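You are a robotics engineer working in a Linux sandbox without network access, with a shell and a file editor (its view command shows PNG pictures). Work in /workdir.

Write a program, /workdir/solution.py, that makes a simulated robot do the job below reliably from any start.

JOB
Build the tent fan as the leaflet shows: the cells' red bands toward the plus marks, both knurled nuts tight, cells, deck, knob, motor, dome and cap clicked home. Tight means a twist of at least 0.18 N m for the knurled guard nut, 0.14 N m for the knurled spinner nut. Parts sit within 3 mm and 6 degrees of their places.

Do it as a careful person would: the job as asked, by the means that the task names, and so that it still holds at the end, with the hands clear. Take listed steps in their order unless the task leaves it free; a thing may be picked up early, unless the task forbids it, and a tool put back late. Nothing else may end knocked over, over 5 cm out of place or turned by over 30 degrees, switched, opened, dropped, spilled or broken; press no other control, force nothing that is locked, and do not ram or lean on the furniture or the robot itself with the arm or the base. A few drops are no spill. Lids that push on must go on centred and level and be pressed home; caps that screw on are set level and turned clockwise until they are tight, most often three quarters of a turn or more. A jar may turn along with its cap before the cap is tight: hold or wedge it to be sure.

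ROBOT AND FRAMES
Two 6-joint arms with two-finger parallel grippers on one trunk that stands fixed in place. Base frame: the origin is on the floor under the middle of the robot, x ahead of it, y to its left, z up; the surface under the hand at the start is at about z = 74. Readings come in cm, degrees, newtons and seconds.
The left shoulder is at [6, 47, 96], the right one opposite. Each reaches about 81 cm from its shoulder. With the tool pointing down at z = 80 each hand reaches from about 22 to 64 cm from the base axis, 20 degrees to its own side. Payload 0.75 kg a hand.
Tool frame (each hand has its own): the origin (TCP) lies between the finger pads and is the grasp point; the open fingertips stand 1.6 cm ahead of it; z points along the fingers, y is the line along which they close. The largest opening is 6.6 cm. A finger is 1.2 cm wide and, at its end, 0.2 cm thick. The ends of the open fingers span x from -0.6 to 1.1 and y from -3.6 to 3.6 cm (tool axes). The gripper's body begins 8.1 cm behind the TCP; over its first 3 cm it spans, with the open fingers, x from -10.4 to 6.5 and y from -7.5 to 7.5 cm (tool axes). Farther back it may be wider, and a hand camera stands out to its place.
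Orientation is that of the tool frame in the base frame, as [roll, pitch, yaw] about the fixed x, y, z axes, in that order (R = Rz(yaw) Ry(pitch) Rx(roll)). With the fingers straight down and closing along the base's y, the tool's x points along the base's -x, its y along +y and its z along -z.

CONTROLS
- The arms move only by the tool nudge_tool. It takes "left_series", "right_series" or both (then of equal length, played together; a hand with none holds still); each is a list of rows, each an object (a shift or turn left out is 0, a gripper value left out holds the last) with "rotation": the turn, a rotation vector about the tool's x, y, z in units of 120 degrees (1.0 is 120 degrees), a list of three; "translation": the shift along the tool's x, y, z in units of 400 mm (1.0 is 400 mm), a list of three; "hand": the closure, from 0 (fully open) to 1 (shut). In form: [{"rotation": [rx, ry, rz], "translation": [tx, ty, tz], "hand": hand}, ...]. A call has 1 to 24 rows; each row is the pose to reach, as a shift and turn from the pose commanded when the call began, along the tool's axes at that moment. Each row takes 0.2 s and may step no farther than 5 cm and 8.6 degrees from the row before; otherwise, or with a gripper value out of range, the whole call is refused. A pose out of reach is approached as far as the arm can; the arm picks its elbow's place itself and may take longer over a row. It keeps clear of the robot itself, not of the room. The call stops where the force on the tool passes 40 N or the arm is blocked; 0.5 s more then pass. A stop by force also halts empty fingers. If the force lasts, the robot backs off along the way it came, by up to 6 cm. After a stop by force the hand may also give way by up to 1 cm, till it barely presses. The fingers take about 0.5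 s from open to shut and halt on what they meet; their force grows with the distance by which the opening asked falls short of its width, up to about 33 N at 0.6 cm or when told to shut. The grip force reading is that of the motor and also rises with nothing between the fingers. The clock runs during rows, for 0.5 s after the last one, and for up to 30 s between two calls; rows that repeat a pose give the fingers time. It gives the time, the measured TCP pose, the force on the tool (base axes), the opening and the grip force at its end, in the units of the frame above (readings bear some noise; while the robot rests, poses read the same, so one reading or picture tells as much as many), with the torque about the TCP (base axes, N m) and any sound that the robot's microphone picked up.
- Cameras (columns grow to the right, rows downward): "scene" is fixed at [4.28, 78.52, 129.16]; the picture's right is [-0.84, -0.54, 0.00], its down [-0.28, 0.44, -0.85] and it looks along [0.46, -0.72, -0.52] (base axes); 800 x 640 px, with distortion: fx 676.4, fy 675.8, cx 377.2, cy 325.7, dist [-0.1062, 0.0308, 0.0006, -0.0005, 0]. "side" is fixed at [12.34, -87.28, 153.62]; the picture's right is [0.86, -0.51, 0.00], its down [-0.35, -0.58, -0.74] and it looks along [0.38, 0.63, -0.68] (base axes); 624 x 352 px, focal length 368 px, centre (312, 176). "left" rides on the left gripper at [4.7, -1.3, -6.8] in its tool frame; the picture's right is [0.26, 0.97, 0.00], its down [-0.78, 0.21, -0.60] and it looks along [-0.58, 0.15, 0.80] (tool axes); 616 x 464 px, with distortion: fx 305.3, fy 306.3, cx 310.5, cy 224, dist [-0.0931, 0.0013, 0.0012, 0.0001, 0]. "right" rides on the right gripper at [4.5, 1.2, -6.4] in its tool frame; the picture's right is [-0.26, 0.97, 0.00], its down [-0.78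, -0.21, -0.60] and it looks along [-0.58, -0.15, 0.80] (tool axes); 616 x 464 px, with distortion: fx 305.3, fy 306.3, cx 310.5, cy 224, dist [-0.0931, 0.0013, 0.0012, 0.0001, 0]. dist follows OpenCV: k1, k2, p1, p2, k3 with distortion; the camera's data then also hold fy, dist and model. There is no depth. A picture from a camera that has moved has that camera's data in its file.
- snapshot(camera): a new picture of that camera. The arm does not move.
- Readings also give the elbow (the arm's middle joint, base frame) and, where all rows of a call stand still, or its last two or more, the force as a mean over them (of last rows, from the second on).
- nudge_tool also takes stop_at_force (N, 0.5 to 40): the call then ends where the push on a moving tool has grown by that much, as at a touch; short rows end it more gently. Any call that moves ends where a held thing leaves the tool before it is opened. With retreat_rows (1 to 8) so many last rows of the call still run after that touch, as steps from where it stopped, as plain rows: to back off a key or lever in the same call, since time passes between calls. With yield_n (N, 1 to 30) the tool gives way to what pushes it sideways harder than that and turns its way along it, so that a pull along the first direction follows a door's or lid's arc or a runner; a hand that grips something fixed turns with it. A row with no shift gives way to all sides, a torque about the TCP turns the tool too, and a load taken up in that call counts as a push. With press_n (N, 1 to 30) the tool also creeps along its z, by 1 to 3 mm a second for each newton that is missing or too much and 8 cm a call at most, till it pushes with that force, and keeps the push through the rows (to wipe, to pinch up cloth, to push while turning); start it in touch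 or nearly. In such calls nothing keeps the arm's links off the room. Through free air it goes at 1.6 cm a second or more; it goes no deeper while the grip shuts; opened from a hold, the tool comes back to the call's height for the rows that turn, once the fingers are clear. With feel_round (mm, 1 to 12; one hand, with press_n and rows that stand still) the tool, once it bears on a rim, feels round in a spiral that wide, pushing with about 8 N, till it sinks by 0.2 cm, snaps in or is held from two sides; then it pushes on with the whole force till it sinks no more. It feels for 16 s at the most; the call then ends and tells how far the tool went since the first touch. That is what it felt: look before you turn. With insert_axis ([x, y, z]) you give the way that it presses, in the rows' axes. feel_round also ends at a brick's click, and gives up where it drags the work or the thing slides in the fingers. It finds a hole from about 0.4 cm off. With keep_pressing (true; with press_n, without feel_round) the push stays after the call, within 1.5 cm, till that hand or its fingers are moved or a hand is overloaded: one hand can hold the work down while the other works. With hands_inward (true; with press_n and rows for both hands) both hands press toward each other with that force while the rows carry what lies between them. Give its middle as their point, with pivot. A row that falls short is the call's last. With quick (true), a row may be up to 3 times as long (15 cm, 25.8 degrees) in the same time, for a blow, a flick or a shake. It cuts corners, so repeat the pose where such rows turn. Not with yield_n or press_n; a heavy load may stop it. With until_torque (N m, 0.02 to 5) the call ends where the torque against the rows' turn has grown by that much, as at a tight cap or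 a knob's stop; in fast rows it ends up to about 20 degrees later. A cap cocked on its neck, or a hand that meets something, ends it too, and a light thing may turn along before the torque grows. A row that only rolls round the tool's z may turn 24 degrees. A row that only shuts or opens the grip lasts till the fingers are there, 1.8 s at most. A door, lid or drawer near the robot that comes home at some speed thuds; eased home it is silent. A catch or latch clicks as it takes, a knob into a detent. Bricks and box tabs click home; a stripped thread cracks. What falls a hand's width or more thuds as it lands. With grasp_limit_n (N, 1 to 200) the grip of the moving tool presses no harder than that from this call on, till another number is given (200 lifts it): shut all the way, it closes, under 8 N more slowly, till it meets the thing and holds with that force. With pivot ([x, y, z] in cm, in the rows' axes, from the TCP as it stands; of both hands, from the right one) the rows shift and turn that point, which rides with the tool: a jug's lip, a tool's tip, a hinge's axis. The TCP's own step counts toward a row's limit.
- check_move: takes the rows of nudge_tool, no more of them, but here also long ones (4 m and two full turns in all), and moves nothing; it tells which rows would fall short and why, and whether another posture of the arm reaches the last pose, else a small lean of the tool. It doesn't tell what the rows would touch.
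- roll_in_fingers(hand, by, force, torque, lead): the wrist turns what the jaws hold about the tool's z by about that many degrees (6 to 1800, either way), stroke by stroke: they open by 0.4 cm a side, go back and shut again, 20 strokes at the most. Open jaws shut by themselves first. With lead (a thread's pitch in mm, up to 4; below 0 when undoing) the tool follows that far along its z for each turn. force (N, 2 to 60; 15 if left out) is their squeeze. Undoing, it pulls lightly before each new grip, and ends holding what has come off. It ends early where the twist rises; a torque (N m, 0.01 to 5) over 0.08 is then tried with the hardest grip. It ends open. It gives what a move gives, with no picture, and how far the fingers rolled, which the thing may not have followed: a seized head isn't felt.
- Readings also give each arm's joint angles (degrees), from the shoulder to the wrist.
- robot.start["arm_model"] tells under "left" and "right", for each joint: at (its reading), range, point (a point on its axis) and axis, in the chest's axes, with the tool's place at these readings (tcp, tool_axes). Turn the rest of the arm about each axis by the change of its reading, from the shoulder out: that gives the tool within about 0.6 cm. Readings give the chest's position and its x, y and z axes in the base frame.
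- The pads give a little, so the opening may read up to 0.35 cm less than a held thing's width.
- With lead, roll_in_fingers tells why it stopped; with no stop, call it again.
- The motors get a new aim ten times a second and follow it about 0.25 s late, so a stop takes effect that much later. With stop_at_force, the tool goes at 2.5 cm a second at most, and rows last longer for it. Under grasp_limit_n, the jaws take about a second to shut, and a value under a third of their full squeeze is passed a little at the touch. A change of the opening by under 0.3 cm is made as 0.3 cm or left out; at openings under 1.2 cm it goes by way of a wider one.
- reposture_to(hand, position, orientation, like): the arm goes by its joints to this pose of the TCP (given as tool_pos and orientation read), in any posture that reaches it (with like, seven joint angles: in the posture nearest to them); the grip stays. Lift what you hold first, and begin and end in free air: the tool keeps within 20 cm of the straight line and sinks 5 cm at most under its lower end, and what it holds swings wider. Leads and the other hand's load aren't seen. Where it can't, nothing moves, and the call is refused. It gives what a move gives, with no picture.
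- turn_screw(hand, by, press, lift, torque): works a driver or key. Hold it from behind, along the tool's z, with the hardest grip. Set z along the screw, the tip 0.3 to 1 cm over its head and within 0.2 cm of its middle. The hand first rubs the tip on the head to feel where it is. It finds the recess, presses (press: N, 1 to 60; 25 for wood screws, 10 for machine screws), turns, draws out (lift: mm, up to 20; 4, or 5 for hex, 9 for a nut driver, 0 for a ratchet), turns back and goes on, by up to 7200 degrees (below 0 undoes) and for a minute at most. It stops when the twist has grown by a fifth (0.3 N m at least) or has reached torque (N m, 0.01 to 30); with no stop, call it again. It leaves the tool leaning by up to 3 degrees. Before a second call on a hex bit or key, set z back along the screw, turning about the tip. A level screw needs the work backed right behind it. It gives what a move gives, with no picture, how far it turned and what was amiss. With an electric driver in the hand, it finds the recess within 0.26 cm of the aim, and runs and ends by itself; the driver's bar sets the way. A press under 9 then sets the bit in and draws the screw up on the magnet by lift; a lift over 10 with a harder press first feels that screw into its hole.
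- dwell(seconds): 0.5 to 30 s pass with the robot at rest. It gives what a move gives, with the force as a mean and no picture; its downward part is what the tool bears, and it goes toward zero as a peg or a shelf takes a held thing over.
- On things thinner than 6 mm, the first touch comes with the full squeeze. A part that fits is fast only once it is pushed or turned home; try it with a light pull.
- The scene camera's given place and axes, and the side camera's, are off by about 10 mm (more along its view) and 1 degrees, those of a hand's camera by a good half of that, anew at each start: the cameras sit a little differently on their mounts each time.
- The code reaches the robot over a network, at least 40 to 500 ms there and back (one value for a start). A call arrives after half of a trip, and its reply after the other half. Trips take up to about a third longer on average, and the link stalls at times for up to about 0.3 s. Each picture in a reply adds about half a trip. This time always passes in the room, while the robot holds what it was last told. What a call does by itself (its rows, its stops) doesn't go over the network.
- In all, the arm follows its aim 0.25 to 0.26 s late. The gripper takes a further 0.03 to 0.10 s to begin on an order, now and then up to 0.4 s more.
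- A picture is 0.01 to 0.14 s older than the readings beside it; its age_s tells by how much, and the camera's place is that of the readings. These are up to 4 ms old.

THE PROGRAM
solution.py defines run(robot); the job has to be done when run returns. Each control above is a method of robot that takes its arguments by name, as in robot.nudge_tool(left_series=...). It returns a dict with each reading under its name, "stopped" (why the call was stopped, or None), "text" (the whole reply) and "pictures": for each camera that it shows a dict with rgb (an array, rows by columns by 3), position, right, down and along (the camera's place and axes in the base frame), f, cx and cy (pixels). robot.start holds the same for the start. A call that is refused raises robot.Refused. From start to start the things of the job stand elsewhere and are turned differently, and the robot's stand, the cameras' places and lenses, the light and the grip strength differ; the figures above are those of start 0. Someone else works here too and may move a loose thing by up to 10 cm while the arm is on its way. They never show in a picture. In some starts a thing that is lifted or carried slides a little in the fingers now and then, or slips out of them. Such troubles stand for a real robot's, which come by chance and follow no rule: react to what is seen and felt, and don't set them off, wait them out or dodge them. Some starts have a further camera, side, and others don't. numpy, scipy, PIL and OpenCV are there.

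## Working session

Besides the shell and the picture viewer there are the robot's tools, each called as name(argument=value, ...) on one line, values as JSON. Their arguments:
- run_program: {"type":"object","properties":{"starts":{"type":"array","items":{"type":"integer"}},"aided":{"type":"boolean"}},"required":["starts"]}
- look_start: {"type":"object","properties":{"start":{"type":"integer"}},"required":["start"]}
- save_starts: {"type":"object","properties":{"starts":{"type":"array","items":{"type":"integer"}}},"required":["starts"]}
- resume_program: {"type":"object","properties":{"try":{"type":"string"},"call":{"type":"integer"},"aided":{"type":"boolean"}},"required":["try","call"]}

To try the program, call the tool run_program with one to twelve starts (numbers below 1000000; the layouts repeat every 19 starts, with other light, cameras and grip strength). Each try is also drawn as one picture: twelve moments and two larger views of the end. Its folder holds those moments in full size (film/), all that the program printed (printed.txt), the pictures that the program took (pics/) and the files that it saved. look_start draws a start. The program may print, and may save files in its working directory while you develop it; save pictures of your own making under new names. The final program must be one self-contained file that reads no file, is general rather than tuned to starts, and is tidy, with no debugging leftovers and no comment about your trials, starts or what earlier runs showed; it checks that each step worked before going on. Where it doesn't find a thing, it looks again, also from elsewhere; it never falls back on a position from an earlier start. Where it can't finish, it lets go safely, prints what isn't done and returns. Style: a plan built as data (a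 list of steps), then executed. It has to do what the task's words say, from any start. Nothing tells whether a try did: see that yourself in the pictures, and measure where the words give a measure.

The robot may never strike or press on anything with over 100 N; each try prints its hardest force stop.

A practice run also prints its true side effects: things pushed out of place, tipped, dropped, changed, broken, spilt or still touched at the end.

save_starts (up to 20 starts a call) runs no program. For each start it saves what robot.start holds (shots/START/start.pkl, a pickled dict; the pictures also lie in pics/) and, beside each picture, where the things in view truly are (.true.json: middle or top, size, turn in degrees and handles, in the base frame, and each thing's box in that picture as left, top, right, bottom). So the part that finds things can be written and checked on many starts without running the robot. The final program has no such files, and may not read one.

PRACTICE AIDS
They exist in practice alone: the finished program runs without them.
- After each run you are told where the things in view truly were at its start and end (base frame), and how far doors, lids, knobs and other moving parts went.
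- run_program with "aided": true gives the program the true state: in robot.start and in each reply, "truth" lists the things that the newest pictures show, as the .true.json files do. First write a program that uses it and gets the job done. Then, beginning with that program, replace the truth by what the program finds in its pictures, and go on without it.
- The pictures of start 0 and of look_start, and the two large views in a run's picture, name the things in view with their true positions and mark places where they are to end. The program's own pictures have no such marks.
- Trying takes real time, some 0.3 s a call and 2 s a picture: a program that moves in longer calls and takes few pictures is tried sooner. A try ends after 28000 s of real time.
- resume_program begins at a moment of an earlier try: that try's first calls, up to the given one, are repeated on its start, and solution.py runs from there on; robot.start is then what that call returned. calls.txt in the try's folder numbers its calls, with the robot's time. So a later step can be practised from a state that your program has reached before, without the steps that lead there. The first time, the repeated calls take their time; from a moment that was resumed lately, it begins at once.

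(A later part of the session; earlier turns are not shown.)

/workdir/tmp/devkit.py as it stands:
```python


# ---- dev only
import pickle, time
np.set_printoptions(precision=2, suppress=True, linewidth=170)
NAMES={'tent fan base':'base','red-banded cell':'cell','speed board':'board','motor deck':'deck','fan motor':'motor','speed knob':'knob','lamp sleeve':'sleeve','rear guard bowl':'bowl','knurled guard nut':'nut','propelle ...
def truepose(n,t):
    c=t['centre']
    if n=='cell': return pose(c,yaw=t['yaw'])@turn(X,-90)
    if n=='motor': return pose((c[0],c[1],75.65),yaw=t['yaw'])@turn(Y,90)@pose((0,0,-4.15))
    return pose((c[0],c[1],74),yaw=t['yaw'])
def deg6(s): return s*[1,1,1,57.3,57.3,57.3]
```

```bash
cd /workdir && ls -la src tmp | head -100 && wc -l src/*.py && cat dev.py build.py && cat src/a_geom.py src/b_mesh.py src/c_parts.py
```

```text
src:
total 116
drwxr-xr-x 2 agent agent  4096 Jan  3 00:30 .
drwxr-xr-x 8 agent agent  4096 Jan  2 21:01 ..
-rw-r--r-- 1 agent agent  2251 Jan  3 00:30 a_geom.py
-rw-r--r-- 1 agent agent  7661 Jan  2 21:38 b_mesh.py
-rw-r--r-- 1 agent agent  4916 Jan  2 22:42 c_parts.py
-rw-r--r-- 1 agent agent  8943 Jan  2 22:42 d_vision.py
-rw-r--r-- 1 agent agent  2421 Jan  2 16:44 e_arm.py
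-rw-r--r-- 1 agent agent  5318 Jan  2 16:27 ex_lib.py
-rw-r--r-- 1 agent agent  6646 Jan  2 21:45 f_belief.py
-rw-r--r-- 1 agent agent  6820 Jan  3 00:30 g_motion.py
-rw-r--r-- 1 agent agent  6554 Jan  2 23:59 h_search.py
-rw-r--r-- 1 agent agent  9384 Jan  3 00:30 i_sight.py
-rw-r--r-- 1 agent agent  3938 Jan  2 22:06 j_room.py
-rw-r--r-- 1 agent agent  3146 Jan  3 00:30 k_grasps.py
-rw-r--r-- 1 agent agent  5298 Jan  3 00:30 l_bench.py
-rw-r--r-- 1 agent agent 10040 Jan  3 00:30 m_moves.py

tmp:
total 12920
drwxr-xr-x 2 agent agent    4096 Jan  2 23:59 .
drwxr-xr-x 8 agent agent    4096 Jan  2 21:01 ..
-rw-r--r-- 1 agent agent   29652 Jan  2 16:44 basefits.pkl
-rw-r--r-- 1 agent agent    3457 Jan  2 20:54 cal.py
-rw-r--r-- 1 agent agent     717 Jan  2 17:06 cal2.py
-rw-r--r-- 1 agent agent    1978 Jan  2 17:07 cal3.py
-rw-r--r-- 1 agent agent   37978 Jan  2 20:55 cams.pkl
-rw-r--r-- 1 agent agent 7640114 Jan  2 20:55 col.pkl
-rw-r--r-- 1 agent agent     339 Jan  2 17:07 colst.py
-rw-r--r-- 1 agent agent  715229 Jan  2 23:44 det.pkl
-rw-r--r-- 1 agent agent    2029 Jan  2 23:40 det.py
-rw-r--r-- 1 agent agent     683 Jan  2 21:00 devkit.py
-rw-r--r-- 1 agent agent    2295 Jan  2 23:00 devkit2.py
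-rw-r--r-- 1 agent agent    2268 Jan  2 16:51 dome.py
-rw-r--r-- 1 agent agent     735 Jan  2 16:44 err.py
-rw-r--r-- 1 agent agent    1867 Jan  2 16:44 err2.py
-rw-r--r-- 1 agent agent  159070 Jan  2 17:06 errs.pkl
-rw-r--r-- 1 agent agent    2903 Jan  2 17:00 exp1.py
-rw-r--r-- 1 agent agent    2069 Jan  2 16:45 fing.py
-rw-r--r-- 1 agent agent    2270 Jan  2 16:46 fing2.py
-rw-r--r-- 1 agent agent    1348 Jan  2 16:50 fitall.py
-rw-r--r-- 1 agent agent    3563 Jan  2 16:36 fitdims.py
-rw-r--r-- 1 agent agent    1008 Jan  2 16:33 g.py
-rw-r--r-- 1 agent agent    1552 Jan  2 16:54 lay.py
-rw-r--r-- 1 agent agent  412688 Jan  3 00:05 m.png
-rw-r--r-- 1 agent agent  816437 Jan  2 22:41 m1.png
-rw-r--r-- 1 agent agent 3228358 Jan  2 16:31 m2.png
-rw-r--r-- 1 agent agent     931 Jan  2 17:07 mosaic.py
-rw-r--r-- 1 agent agent    1645 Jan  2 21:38 off.py
-rw-r--r-- 1 agent agent    3074 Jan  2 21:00 old_h_sight.py
-rw-r--r-- 1 agent agent     825 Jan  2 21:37 ov.py
-rw-r--r-- 1 agent agent     706 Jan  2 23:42 plotdet.py
-rw-r--r-- 1 agent agent    1837 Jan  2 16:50 prop.py
-rw-r--r-- 1 agent agent    4748 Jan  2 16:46 shapes0.py
-rw-r--r-- 1 agent agent     699 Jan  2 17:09 st.py
-rw-r--r-- 1 agent agent    1141 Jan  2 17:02 stiff.py
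-rw-r--r-- 1 agent agent    1694 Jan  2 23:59 sv.py
-rw-r--r-- 1 agent agent    1000 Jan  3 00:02 t.py
-rw-r--r-- 1 agent agent     693 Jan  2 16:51 v.py
-rw-r--r-- 1 agent agent    9706 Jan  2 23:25 x.py
-rw-r--r-- 1 agent agent    8953 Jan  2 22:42 x1.py
-rw-r--r-- 1 agent agent     399 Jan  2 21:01 x1a.py
-rw-r--r-- 1 agent agent     753 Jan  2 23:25 x1b.py
-rw-r--r-- 1 agent agent     468 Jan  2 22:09 x2.py
-rw-r--r-- 1 agent agent     669 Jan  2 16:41 z.py
   92 src/a_geom.py
  137 src/b_mesh.py
  101 src/c_parts.py
  147 src/d_vision.py
   57 src/e_arm.py
  107 src/ex_lib.py
  157 src/f_belief.py
  147 src/g_motion.py
  108 src/h_search.py
  175 src/i_sight.py
   78 src/j_room.py
   64 src/k_grasps.py
  106 src/l_bench.py
  215 src/m_moves.py
 1691 total
import sys, os, pickle, glob, json, time
import numpy as np, cv2
sys.path.insert(0,'/workdir')
from mont import mont
np.set_printoptions(precision=2, suppress=True, linewidth=170)
def source(letters='abcdefghijklmn'):
    return ''.join(open(f).read() for f in sorted(glob.glob('/workdir/src/?_*.py')) if os.path.basename(f)[0] in letters)
def use(g,letters='abcdefghijklmn'):
    for f in sorted(glob.glob('/workdir/src/?_*.py')):
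        if os.path.basename(f)[0] in letters: exec(compile(open(f).read(),f,'exec'),g)
def loadpic(f):
    if f.endswith('.pkl'):
        r=pickle.load(open(f,'rb')); return list(r['pictures'].values())[0]
    d=json.load(open(f[:-4]+'.json')); d['rgb']=cv2.imread(f)[:,:,::-1].copy(); return d
def draw(pic,outs,scale=2,box=None,gamma=0.75):
    im=cv2.resize((255*(pic.rgb[:,:,::-1]/255)**gamma).astype(np.uint8),None,fx=scale,fy=scale,interpolation=cv2.INTER_CUBIC)
    allp=[]
    for o,fr in outs:
        if not o.count: continue
        px=pic.project(o.points@fr[:3,:3].T+fr[:3,3]); r,w,_=o.pull(fr,0.8); allp.append(px)
        for p,ww in zip(px,w):
            c=(0,255,0) if ww>0.5 else (0,0,255)
            cv2.circle(im,tuple(((p+0.5)*scale*16-8).astype(int)),14,c,-1,cv2.LINE_AA,4)
    if box and allp:
        P=np.concatenate(allp); c=(P.min(0)+P.max(0))/2*scale; h=int(((P.max(0)-P.min(0)).max()/2+box)*scale)
        im=cv2.getRectSubPix(im,(2*h,2*h),tuple(np.round(c)))
    return im
# usage: build.py letters experiment.py [layout or statefile]
import sys,base64
sys.path[:0]=['/workdir','/workdir/tmp']
from dev import *
from lay import things
s=source(sys.argv[1])+open('tmp/devkit.py').read()+open('tmp/devkit2.py').read()
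s+='STATE=None; N0=0\n'
for a in sys.argv[3:]:
    if a.endswith('.bin'): s+=f"STATE={base64.b64encode(open(a,'rb').read())!r}; N0={int(os.path.basename(a).split('_')[1])}\n"
    else: s+=f"THINGS={things(int(a))!r}\n"
open('solution.py','w').write(s+open(sys.argv[2]).read())
import math
from collections import namedtuple
from functools import cached_property
from itertools import product

import cv2
import numpy as np
from scipy.linalg import block_diag
from scipy.spatial import cKDTree
from scipy.spatial.transform import Rotation

# ---------------------------------------------------------------- geometry
# Lengths are in cm. A pose is a 4 x 4 matrix; a step is (shift, rotation vector).

X, Y, Z = np.eye(3)
inv, norm = np.linalg.inv, np.linalg.norm


def unit(v):
    return np.asarray(v, float) / norm(v)


def spin(vector):
    return cv2.Rodrigues(np.asarray(vector, float))[0]


def spin_vector(matrix):
    return Rotation.from_matrix(matrix[:3, :3]).as_rotvec()


def pose(place=(0, 0, 0), axes=None, yaw=0.0):
    out = np.eye(4)
    out[:3, :3] = spin(Z * math.radians(yaw)) @ (np.eye(3) if axes is None else axes)
    out[:3, 3] = place
    return out


def turn(axis, degrees):
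    return pose(axes=spin(unit(axis) * math.radians(degrees)))


def step_pose(step):
    return pose(step[:3], spin(step[3:6]))


def pose_step(frame):
    return np.concatenate([frame[:3, 3], spin_vector(frame)])


def adjoint(frame):
    """Turns a step in the frame's own axes into the same step in its parent's axes."""
    out = np.zeros((6, 6))
    out[:3, :3] = out[3:, 3:] = frame[:3, :3]
    out[:3, 3:] = np.cross(frame[:3, 3], frame[:3, :3].T).T
    return out


def shifted(frame, by):
    return pose(by) @ frame


def carry(frame, points):
    return np.asarray(points, float) @ frame[:3, :3].T + frame[:3, 3]


def yaw_of(vector):
    return math.degrees(math.atan2(vector[1], vector[0]))


def wrap(degrees, period=360.0):
    return (degrees + period / 2) % period - period / 2


def angle(a, b):
    return math.degrees(math.atan2(norm(np.cross(a, b)), np.dot(a, b)))


def aligning(a, b):
    """The smallest rotation that takes direction a to direction b."""
    axis = np.cross(a, b)
    return spin(axis / max(norm(axis), 1e-12) * math.radians(angle(a, b)))


def gap(a, b):
    """Distance and angle (degrees) between two poses."""
    step = pose_step(inv(a) @ b)
    return norm(step[:3]), math.degrees(norm(step[3:]))


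def blend(a, b, share):
    return a @ step_pose(pose_step(inv(a) @ b) * share)


# ---------------------------------------------------------------- meshes

# Each paint's brightness, red against blue and green against both (logarithms, relative to the
# table's), then how far each of the three may stray.
COLOURS = {
    "table": (0.0, 0.0, 0.0, 0.45, 0.1, 0.07), "green": (-0.42, 0.25, 0.125, 0.45, 0.09, 0.075),
    "black": (-0.5, 0.21, -0.02, 0.65, 0.09, 0.06), "finger": (-0.95, 0.2, -0.01, 0.8, 0.1, 0.07),
    "cream": (0.53, 0.31, 0.0, 0.35, 0.085, 0.06), "white": (0.58, 0.22, -0.01, 0.4, 0.08, 0.06),
    "orange": (0.0, 0.9, 0.02, 0.45, 0.3, 0.12), "blue": (-0.2, -0.62, 0.15, 0.45, 0.3, 0.14),
    "red": (-0.25, 0.72, -0.25, 0.45, 0.27, 0.17), "grey": (0.24, 0.19, -0.02, 0.45, 0.08, 0.06),
    "board": (-0.27, 0.12, 0.2, 0.4, 0.11, 0.11), "steel": (0.1, 0.13, -0.01, 0.9, 0.15, 0.06),
    "hole": (-0.8, 0.05, 0.0, 0.8, 0.15, 0.08),
}
PAINT = {name: index for index, name in enumerate(COLOURS)}


class Shape:
    """A mesh of flat quadrangles with the edges by which it is tracked."""

    def __init__(self):
        self.points, self.faces, self.paints, self.edges = [], [], [], []

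    def solid(self, points, faces, paints, tracked=True):
        first, first_face, open_edges = len(self.points), len(self.faces), {}
        self.points += [tuple(p) for p in points]
        for index, face in enumerate(faces):
            face = [first + corner for corner in face]
            self.faces.append(face + face[-1:] * (4 - len(face)))
            self.paints.append(PAINT[paints if isinstance(paints, str) else paints[index]])
            for a, b in zip(face, face[1:] + face[:1]) if tracked else ():
                if (b, a) in open_edges:
                    self.edges.append((a, b, first_face + index, open_edges.pop((b, a))))
                else:
                    open_edges[a, b] = first_face + index
        return self

    def loft(self, loops, paints, tracked=True, closed=False):
        """Joins anticlockwise loops that run up the outside; the ends are capped or joined."""
        size, count = len(loops[0]), len(loops)
        paints = [paints] * (count + 1) if isinstance(paints, str) else paints
        points, faces, colours = list(np.concatenate(loops)), [], []
        for level in range(count if closed else count - 1):
            low, high = level * size, (level + 1) % count * size
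            faces += [(low + k, low + (k + 1) % size, high + (k + 1) % size, high + k) for k in range(size)]
            colours += [paints[level]] * size
        for level, order in () if closed else ((0, -1), (count - 1, 1)):
            points.append(np.mean(loops[level], axis=0))
            faces += [(len(points) - 1, level * size + k, level * size + (k + 1) % size)[::order]
                      for k in range(size)]
            colours += [paints[min(level, count - 2)]] * size
        return self.solid(points, faces, colours, tracked)

    def lathe(self, profile, paints, at=(0, 0), sides=32, **how):
        angles = np.arange(sides) * 2 * math.pi / sides
        ring = np.stack([np.cos(angles), np.sin(angles), 0 * angles], 1) * (1 + (math.pi / sides) ** 2 / 3)
        return self.loft([ring * r + (*at, z) for r, z in profile], paints, **how)

    def square(self, profile, paints, corner=0.0, **how):
        """Like lathe, for a square section with cut corners."""
        def loop(r, z):
            c = max(corner - (profile[0][0] - r) * 0.6, 0.01) if corner else 0
            quarter = [(r, r - c, z), (r - c, r, z)] if corner else [(r, r, z)]
            return np.concatenate([carry(turn(Z, 90 * k), quarter) for k in range(4)])
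        return self.loft([loop(r, z) for r, z in profile], paints, **how)

    def spokes(self, path, thickness, paint):
        """Twenty wires along a path of (radius, height)."""
        path = np.array([(r, 0, z) for r, z in path])
        loops = [[point + thickness * (math.cos(a) * Y + math.sin(a) * np.cross(unit(ahead), Y))
                  for a in np.radians(range(0, 360, 60))] for point, ahead in zip(path, np.gradient(path, axis=0))]
        for yaw in range(0, 360, 18):
            self.loft([carry(turn(Z, yaw), loop) for loop in loops], paint)
        return self

    def box(self, xs, ys, zs, paint, tracked=True):
        points = [(x, y, z) for z in zs for y in ys for x in xs]
        faces = [(0, 2, 3, 1), (4, 5, 7, 6), (0, 1, 5, 4), (2, 6, 7, 3), (0, 4, 6, 2), (1, 3, 7, 5)]
        return self.solid(points, faces, paint, tracked)

    def done(self):
        self.points, self.faces = np.array(self.points, float), np.array(self.faces)
        self.paints, self.edges = np.array(self.paints), np.array(self.edges, int).reshape(-1, 4)
        corners = self.points[self.faces]
        normals = np.cross(corners[:, 2] - corners[:, 0], corners[:, 3] - corners[:, 1])
        self.normals = normals / np.maximum(norm(normals, axis=1, keepdims=True), 1e-12)
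        one, other = self.edges[:, 2], self.edges[:, 3]
        convex = ((corners[other].mean(1) - corners[one].mean(1)) * self.normals[one]).sum(1) < 0
        self.sharp = (convex & ((self.normals[one] * self.normals[other]).sum(1) < 0.6)
                      | (self.paints[one] != self.paints[other]))
        self.middle = (self.points.min(0) + self.points.max(0)) / 2
        self.radius = norm(self.points - self.middle, axis=1).max()
        return self

    @cached_property
    def cloud(self):
        """Points all over the surface, about half a centimetre apart."""
        points = []
        for a, b, c, d in self.points[self.faces]:
            u, v = (np.linspace(0, 1, 2 + int(max(norm(one), norm(other)) / 0.4))
                    for one, other in ((b - a, c - d), (d - a, c - b)))
            near, far = a + u[:, None] * (b - a), d + u[:, None] * (c - d)
            points.append((near + v[:, None, None] * (far - near)).reshape(-1, 3))
        points = np.concatenate(points)
        points = points[np.argsort(-norm(points - self.middle, axis=1))]
        return points[np.unique(np.floor(points / 0.5), axis=0, return_index=True)[1]]

    def facing(self, frame):
        """Which faces show to an eye at the origin of the frame in which the shape has this pose."""
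        eye = inv(frame)[:3, 3]
        return ((eye - self.points[self.faces[:, 0]]) * self.normals).sum(1) > 0


def cast(rays, bodies):
    """Depth, paint, normal and body index met by rays from the origin; bodies are (shape, pose)."""
    count = len(rays)
    depth, paint = np.full(count, 1e3), np.zeros(count, int)
    normal, owner = np.zeros((count, 3)), np.full(count, -1)
    rays, headings = rays.astype(np.float32), rays / norm(rays, axis=1, keepdims=True)
    for index, (shape, frame) in enumerate(bodies):
        near = np.flatnonzero(norm(np.cross(headings, carry(frame, shape.middle)), axis=1) < shape.radius)
        if not len(near):
            continue
        shown = np.flatnonzero(shape.facing(frame))
        corners = carry(frame, shape.points)[shape.faces[shown]]
        sides = np.cross(np.roll(corners, -1, 1), corners).astype(np.float32)
        ray, face = np.nonzero(np.logical_and.reduce([rays[near] @ sides[:, k].T >= 0 for k in range(4)]))
        ray = near[ray]
        normals = shape.normals[shown[face]] @ frame[:3, :3].T
        far = (corners[face, 0] * normals).sum(1) / np.minimum((rays[ray] * normals).sum(1), -1e-9)
        order = np.argsort(-far)
        order = order[(far[order] > 0) & (far[order] < depth[ray[order]])]
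        hit = ray[order]
        depth[hit], paint[hit] = far[order], shape.paints[shown[face[order]]]
        normal[hit], owner[hit] = normals[order], index
    return depth, paint, normal, owner



# ---------------------------------------------------------------- the parts
# Each part's frame has its origin in the middle of its underside, z up as it sits in the fan.

CELL_BAYS = (-4.2, -1.4, 1.4, 4.2)
PEGS = ((-2.0, -4.3), (2.4, -4.3))


def base_shape():
    rim = [(6.345 + 0.155 * math.cos(a), 2.845 + 0.155 * math.sin(a)) for a in np.radians(range(0, 181, 45))]
    shape = Shape().square([(6.5, 0.45), *rim, (6.19, 0.5)], "green", corner=0.25)
    for ys, mark in (((5.33, 6.08), "red"), ((-2.07, -1.58), "black")):
        shape.box((-5.55, 5.55), ys, (0.5, 1.8), "green")
        for x in CELL_BAYS:
            shape.box((x - 0.645, x + 0.645), ys, (1.8, 1.81), mark)
    for x in (0.0, 4.6):
        shape.box((x - 0.15, x + 0.15), (-5.4, -3.2), (0.5, 1.15), "green")
    for peg in PEGS:
        shape.lathe([(0.335, 0.5), (0.335, 1.15)], "green", at=peg, sides=12)
    return shape


def cell_shape():
    profile = [(0.75, -3.25), (0.9, -3.1), (0.9, 1.65), (0.9, 2.65), (0.9, 3.1), (0.75, 3.25)]
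    return Shape().lathe(profile, ["blue", "blue", "red", "blue", "blue"], sides=24)


def board_shape():
    shape = Shape().box((-4, 4), (-1.3, 1.3), (0, 0.16), "board")
    shape.box((-1.8, -0.25), (-0.67, 0.67), (0.16, 1.03), "black")
    shape.box((2.42, 3.58), (-0.58, 0.58), (0.16, 0.82), "steel")
    return shape.lathe([(0.28, 0.82), (0.28, 3.2)], "steel", at=(3, 0), sides=12)


def deck_shape():
    shape = Shape().square([(6.07, 0), (6.07, 0.5), (6.5, 0.5), (6.5, 0.8)], "black")
    shape.lathe([(2.4, 0.8), (2.4, 1.8)], "black")
    shape.lathe([(0.55, 0.8), (0.55, 0.81)], "hole", at=(4.2, -4.3), sides=16)
    return shape.box((-1.356, 1.356), (-1.356, 1.356), (1.8, 1.81), "finger")


def motor_shape():
    profile = [(1.63, 1), (1.63, 3), (1.1, 3), (1.1, 4.4), (0.8, 4.7), (0.6, 4.7), (0.6, 4.95), (0.3, 4.95),
               (0.3, 8.1), (0.17, 8.3)]
    shape = Shape().square([(1.29, 0), (1.29, 1)], "black")
    return shape.lathe(profile, ["steel"] * 2 + ["black"] * 3 + ["steel"] * 4, sides=24)


def ring(outer, inner, low, high, paint, shape=None, sides=32, bevel=0.0):
    bore = [(inner + bevel, high), (inner, high - bevel), (inner, low + bevel), (inner + bevel, low)]
    profile = [(outer, low), (outer, high)] + (bore if bevel else bore[1:3])
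    return (shape or Shape()).lathe(profile, paint, closed=True, sides=sides)


def bowl_shape():
    shape = ring(3.13, 1.17, 0, 0.26, "cream", ring(7.55, 7.24, 1.17, 3.8, "cream", sides=64))
    return shape.spokes([(3.1, 0.12), (6.43, 0.37), (7.27, 1.17)], 0.15, "cream")


def propeller_shape():
    shape = ring(1.51, 0.33, 0, 2.44, "orange")
    stations = ((1.5, -24, 24), (3.05, -21, 31), (4.83, -15.7, 35.4), (6.02, -8.6, 35.2), (6.71, 3.8, 26.6))
    for yaw in range(0, 360, 72):
        shape.loft([np.array([carry(turn(Z, yaw + side), (r, 0, z))
                              for side, z in ((low, 0.33), (high, 1.33), (high, 1.36), (low, 0.36))])
                    for r, low, high in stations], "orange")
    return shape


def dome_shape():
    profile = [(7.9, 0), (7.9, 0.97), (7.2, 0.97), (7.2, 0.6), (7.6, 0.6), (7.6, 0)]
    shape = Shape().lathe(profile, "green", closed=True, sides=64)
    shape.lathe([(2.4, 3.0), (2.4, 4.2), (1.58, 4.2), (1.58, 3.5)], "green")
    return shape.spokes([(2.4, 3.12), (6.38, 2.54), (7.42, 0.97)], 0.133, "green")


SHAPES = {name: shape.done() for name, shape in dict(
    base=base_shape(), deck=deck_shape(), bowl=bowl_shape(), dome=dome_shape(), propeller=propeller_shape(),
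    cell=cell_shape(), board=board_shape(), motor=motor_shape(),
    sleeve=ring(2.92, 2.39, 0, 2.87, "white", bevel=0.1),
    cap=Shape().lathe([(1.5, 0), (1.5, 0.65), (2.1, 0.65), (2.1, 1.24), (0.8, 1.4)], "cream"),
    nut=ring(2.09, 1.12, 0, 1.17, "black", bevel=0.05),
    spinner=Shape().lathe([(1.295, 0), (1.295, 1.17), (0.8, 1.5), (0.3, 1.6)], "grey"),
    knob=Shape().lathe([(1.1, 0), (1.1, 1.27), (0.95, 1.4)], "orange")).items()}


def finger_shape(width):
    """The two fingers in the tool's frame; only their straight front halves are tracked."""
    front = [[(1.91, 0.62, -3.7), (1.9, 2.49, -3.7), (-2.0, 2.39, -3.7), (-2.01, 0.52, -3.7)],
             [(0.872, 0, 1.536), (0.842, 0.19, 1.566), (-0.137, 0.19, 1.527), (-0.137, 0, 1.527)]]
    back = [[(ahead, inner, z), (ahead, outer, z), (behind, outer, z), (behind, inner - 0.13, z)]
            for ahead, behind, inner, outer, z in (
                (1.8, -3.2, 1.0, 3.2, -8), (1.85, -2.6, 0.92, 2.9, -5.95), (2.5, -2.5, 0.9, 2.8, -5.55),
                (2.8, -2.35, 0.85, 2.6, -5.0), (2.55, -2.15, 0.78, 2.4, -4.45), (2.0, -1.9, 0.68, 2.2, -3.7))]
    shape = Shape()
    for sign in (1, -1):
        for loops in (front, back):
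            shape.loft([((np.array(loop) + Y * width / 2) * (1, sign, 1))[::sign] for loop in loops],
                       "finger", tracked=loops is front)
    return shape.done()
```

```bash
cd /workdir && cat src/d_vision.py src/e_arm.py
```

```text
# ---------------------------------------------------------------- pictures and edge fitting

OPPONENT = np.array([[1 / 3, 1 / 3, 1 / 3], [0.5, 0, -0.5], [-0.25, 0.5, -0.25]], np.float32)
TONES, LEEWAY = np.hsplit(np.array(list(COLOURS.values())), 2)
DARK_LIFT = 12.0


class Picture:
    """A picture with its lens, its colours taken relative to the table's."""

    def __init__(self, data, table_tone=None):
        self.rgb = data["rgb"].astype(np.float32)
        self.size = np.array(self.rgb.shape[1::-1])
        self.focal = np.array([data["f"], data.get("fy", data["f"])], float)
        self.centre = np.array([data["cx"], data["cy"]], float)
        self.dist = np.array(data.get("dist", np.zeros(5)), float)
        u, _, vt = np.linalg.svd(np.array([data["right"], data["down"], data["along"]], float).T)
        self.told = pose(data["position"], u @ vt)
        tones = self.tones(self.rgb[::4, ::4].reshape(-1, 3), 0.0)
        bluish = tones[(tones[:, 1] < -0.1) & (tones[:, 1] > -0.45) & (tones[:, 2] > 0) & (tones[:, 0] > 4.2)]
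        enough = len(bluish) > len(tones) / 12 or table_tone is None
        self.table_tone = np.median(bluish if len(bluish) else tones, axis=0) if enough else table_tone

    def tones(self, rgb, reference=None):
        return np.log(np.maximum(rgb, 0) + DARK_LIFT) @ OPPONENT.T - (self.table_tone if reference is None else reference)

    def project(self, points):
        x, y = (points[..., :2] / np.maximum(points[..., 2:], 0.1)).T
        k1, k2, p1, p2, _ = self.dist
        r2 = np.minimum(x * x + y * y, 3.0)
        gain = 1 + r2 * (k1 + k2 * r2)
        bent = np.stack([x * gain + 2 * p1 * x * y + p2 * (r2 + 2 * x * x),
                         y * gain + 2 * p2 * x * y + p1 * (r2 + 2 * y * y)]).T
        return bent * self.focal + self.centre

    def rays(self, pixels):
        pixels = np.asarray(pixels, float).reshape(-1, 2)
        rays = np.column_stack([(pixels - self.centre) / self.focal, np.ones(len(pixels))])
        for _ in range(8):
            rays[:, :2] += (pixels - self.project(rays)) / self.focal * 1.1
        return rays

    def inside(self, pixels, margin=0):
        return ((pixels > margin) & (pixels < self.size - 1 - margin)).all(-1)

    def sample(self, pixels):
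        return cv2.remap(self.rgb, pixels.astype(np.float32), None, cv2.INTER_CUBIC, borderMode=cv2.BORDER_REPLICATE)


def tone_misfit(tones, paint, shade=0.0):
    """Squared distance of colours from those of a paint."""
    return (((tones - TONES[paint] - np.multiply.outer(shade, X)) / LEEWAY[paint]) ** 2).sum(-1)


class Outline:
    """Points on the edges of one body that show in a picture, each with the edges found near it."""

    def __init__(self, picture, bodies, index, up, reach, spacing=3.0):
        self.picture, (shape, frame) = picture, bodies[index]
        shown, (a, b, one, other) = shape.facing(frame), shape.edges.T
        edges = np.flatnonzero((shown[one] != shown[other]) | (shown[one] & shape.sharp))
        ends = carry(frame, shape.points)
        edges = edges[np.minimum(ends[a[edges], 2], ends[b[edges], 2]) > 1.0]
        flat = picture.project(ends)
        lengths = np.minimum(norm(flat[a[edges]] - flat[b[edges]], axis=1), 600) + 1e-9
        marks = np.arange(spacing / 2, lengths.sum(), max(spacing, lengths.sum() / 900))
        which = np.searchsorted(np.cumsum(lengths), marks)
        share = ((np.cumsum(lengths)[which] - marks) / lengths[which])[:, None]
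        start, end = shape.points[a[edges[which]]], shape.points[b[edges[which]]]
        points = start + share * (end - start)
        seen = carry(frame, points)
        pixels = picture.project(seen)
        along = picture.project(carry(frame, points + 0.01 * (end - start))) - pixels
        across = along[:, ::-1] * (1, -1) / np.maximum(norm(along, axis=1, keepdims=True), 1e-9)
        beside = pixels[:, None] + np.array([-2.4, -0.5, 0.5, 2.4])[:, None] * across[:, None]
        depth, paint, normal, owner = (v.reshape(len(pixels), 4, *v.shape[1:])
                                       for v in cast(picture.rays(beside), bodies))
        shade = np.where(owner < 0, 0.0, 0.3 * (normal @ up - 1))
        tone = TONES[paint] + shade[..., None] * X
        own = (owner[:, 1:3] == index) & (np.abs(depth[:, 1:3] - seen[:, 2:]) < 0.35)
        change = norm(np.diff(tone, axis=1), axis=2)
        foot = (shown[one] != shown[other])[edges[which]] & (np.abs(depth[:, 1] - depth[:, 2]) < 0.3)
        clean = np.where(paint[:, 1] != paint[:, 2], (paint[:, 0] == paint[:, 1]) & (paint[:, 2] == paint[:, 3]),
                         (change[:, 0] < 0.08) & (change[:, 1] > 0.17) & (change[:, 2] < 0.08) & ~foot)
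        keep = (picture.inside(pixels, 5) & own.any(1) & clean & (depth.min(1) > seen[:, 2] - 0.8)
                & (depth[:, 1:3].min(1) > seen[:, 2] - 0.35))
        self.points, self.pixels, self.across = points[keep], pixels[keep], across[keep]
        self.paint, self.shade, self.own = paint[keep, 1:3], shade[keep, 1:3], own[keep]
        self.count, self.clearness = len(self.points), np.where(self.paint[:, 0] == self.paint[:, 1], 0.25, 1.0)
        self.offsets, self.worth, self.brighter = np.zeros((3, self.count, 5))
        if self.count and reach:
            self.search(reach)

    def search(self, reach):
        picture, rows = self.picture, np.arange(self.count)[:, None]
        steps = np.arange(-2 * int(reach + 4), 2 * int(reach + 4) + 1) / 2
        lines = self.pixels[:, None] + steps[:, None] * self.across[:, None]
        along = (self.across[:, ::-1] * (1, -1))[:, None]
        profile = sum(picture.sample(lines + k * along) for k in (-1.1, 0, 1.1)) / 3
        slope = np.gradient(cv2.GaussianBlur(profile, (7, 1), 1.1), 0.5, axis=1)
        strength = norm(slope, axis=2)
        mid, before, after = strength[:, 5:-5], strength[:, 4:-6], strength[:, 6:-4]
        left = picture.tones((profile[:, :-10] + profile[:, 1:-9]) / 2)
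        right = picture.tones((profile[:, 10:] + profile[:, 9:-1]) / 2)
        worst = np.where(self.own, 9.0, 4.5)
        misfit = sum(np.minimum(tone_misfit(tones, self.paint[:, [k]], self.shade[:, [k]]), worst[:, [k]])
                     for k, tones in enumerate((left, right)))
        expected = TONES[self.paint[:, 1]] - TONES[self.paint[:, 0]] + np.diff(self.shade) * X
        weights = np.where((self.paint[:, :1] == self.paint[:, 1:]), 1.0, (0.4, 1.6, 1.6))
        expected, found = (expected * weights)[:, None], (right - left) * weights[:, None]
        agreement = (expected * found).sum(2) / (norm(expected, axis=2) * norm(found, axis=2) + 1e-6)
        agreement[(self.paint == PAINT["steel"]).any(1) & (self.paint != PAINT["black"]).all(1)] = 0.7
        contrast = mid / (profile[:, 5:-5].mean(2) + 40.0)
        worth = (np.exp(-misfit / 5) * np.clip(agreement + 0.1, 0, 1) * contrast ** 2 / (contrast ** 2 + 0.06 ** 2)
                 * ((mid >= before) & (mid > after)))
        best = np.argsort(-worth, axis=1)[:, :5]
        # Each edge is placed along the colour direction that shading and shadows disturb least.
        sides = [profile[rows, best + k] for k in (0, 10)]
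        spread = 36.0 * np.eye(3) + sum(0.03 * side[..., None] * side[..., None, :] for side in sides)
        direction = np.linalg.solve(spread, (sides[1] - sides[0])[..., None])
        near = (slope[rows[..., None], best[..., None] + np.arange(1, 10)] @ direction)[..., 0]
        peak = np.argmax(near[..., 1:-1], axis=2)[..., None]
        before, mid, after = (np.take_along_axis(near, peak + k, 2)[..., 0] for k in range(3))
        finer = np.clip(0.25 * (before - after) / np.minimum(before - 2 * mid + after, -1e-9), -0.25, 0.25)
        self.offsets = steps[best + 2 + peak[..., 0]] + finer
        self.worth, self.brighter = worth[rows, best], np.tanh(3 * (right - left)[rows, best, 0])

    def moved(self, frame):
        """How far each point lies across its edge from where it was sampled."""
        return ((self.picture.project(carry(frame, self.points)) - self.pixels) * self.across).sum(1)

    def pull(self, frame, blur, bloom=0.0):
        """Misfit, weight and brighter side of each point, the edges weighted by their nearness."""
        off = self.offsets + bloom * self.brighter - self.moved(frame)[:, None]
        weight = self.worth * np.exp(-0.5 * (off / blur) ** 2)
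        total = weight.sum(1) + 1e-12
        return (weight * off).sum(1) / total, total / (total + 0.06), (weight * self.brighter).sum(1) / total

    def slopes(self, frame):
        """Derivatives of moved() by a step of the body in its own axes."""
        seen = carry(frame, self.points)
        flat = self.picture.project(seen)
        by_shift = np.stack([((self.picture.project(seen + 1e-3 * axis) - flat) * self.across).sum(1) / 1e-3
                             for axis in frame[:3, :3].T], 1)
        return np.hstack([by_shift, np.cross(self.points, by_shift)])


# ---------------------------------------------------------------- arm kinematics

SIDE = {"left": -1, "right": 1}
UPPER_ARM, FOREARM, HAND, ELBOW_BEND = 30.59, 30.0, 19.97, 11.25
JOINT_RANGE = np.array([[-175, 175], [-104, 70], [17, 178], [-175, 175], [-105, 126], [-175, 175]], float)
DOWN = np.diag([-1.0, 1.0, -1.0])


def shoulder(side):
    return np.array([6.0, -47.0 * SIDE[side], 96.0])


def about_z(degrees):
    c, s = math.cos(math.radians(degrees)), math.sin(math.radians(degrees))
    return np.array([[c, -s, 0], [s, c, 0], [0, 0, 1]])


def about_y(degrees):
    c, s = math.cos(math.radians(degrees)), math.sin(math.radians(degrees))
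    return np.array([[c, 0, s], [0, 1, 0], [-s, 0, c]])


def chain(side, q):
    """The tool's pose, and a point on each joint's axis with that axis."""
    sign, top = SIDE[side], shoulder(side)
    waist = about_z(sign * q[0])
    elbow = top + waist @ about_y(q[1] + ELBOW_BEND)[:, 2] * UPPER_ARM
    forearm = waist @ about_y(q[1] + q[2]) @ about_z(sign * q[3])
    wrist = elbow + forearm[:, 2] * FOREARM
    tool = np.eye(4)
    tool[:3, :3] = forearm @ about_y(q[4]) @ about_z(sign * q[5])
    tool[:3, 3] = wrist + tool[:3, 2] * HAND
    axes = [sign * Z, waist[:, 1], waist[:, 1], sign * forearm[:, 2], forearm[:, 1], sign * tool[:3, 2]]
    return tool, np.array([top, top, elbow, wrist, wrist, wrist]), np.array(axes)


def forward(side, q):
    return chain(side, q)[0]


def inverse(side, tool):
    """Joint angles for a tool pose, elbow up and wrist bent down; out of reach, the arm is stretched."""
    sign, wrist = SIDE[side], tool[:3, 3] - tool[:3, 2] * HAND - shoulder(side)
    bend = math.acos(np.clip((wrist @ wrist - UPPER_ARM ** 2 - FOREARM ** 2) / (2 * UPPER_ARM * FOREARM), -1, 1))
    lean = angle(wrist, Z) - yaw_of((UPPER_ARM + FOREARM * math.cos(bend), FOREARM * math.sin(bend)))
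    q2, q3 = lean - ELBOW_BEND, math.degrees(bend) + ELBOW_BEND
    rest = (about_z(yaw_of(wrist)) @ about_y(q2 + q3)).T @ tool[:3, :3]
    return np.array([sign * yaw_of(wrist), q2, q3, sign * yaw_of(rest[:, 2]), angle(rest[:, 2], Z),
                     sign * yaw_of((-rest[2, 0], rest[2, 1]))])


def jacobian(side, q):
    """Step of the tool, in its own axes, for a degree of each joint."""
    tool, points, axes = chain(side, q)
    return math.radians(1) * np.hstack([np.cross(axes, tool[:3, 3] - points) @ tool[:3, :3], axes @ tool[:3, :3]]).T
```

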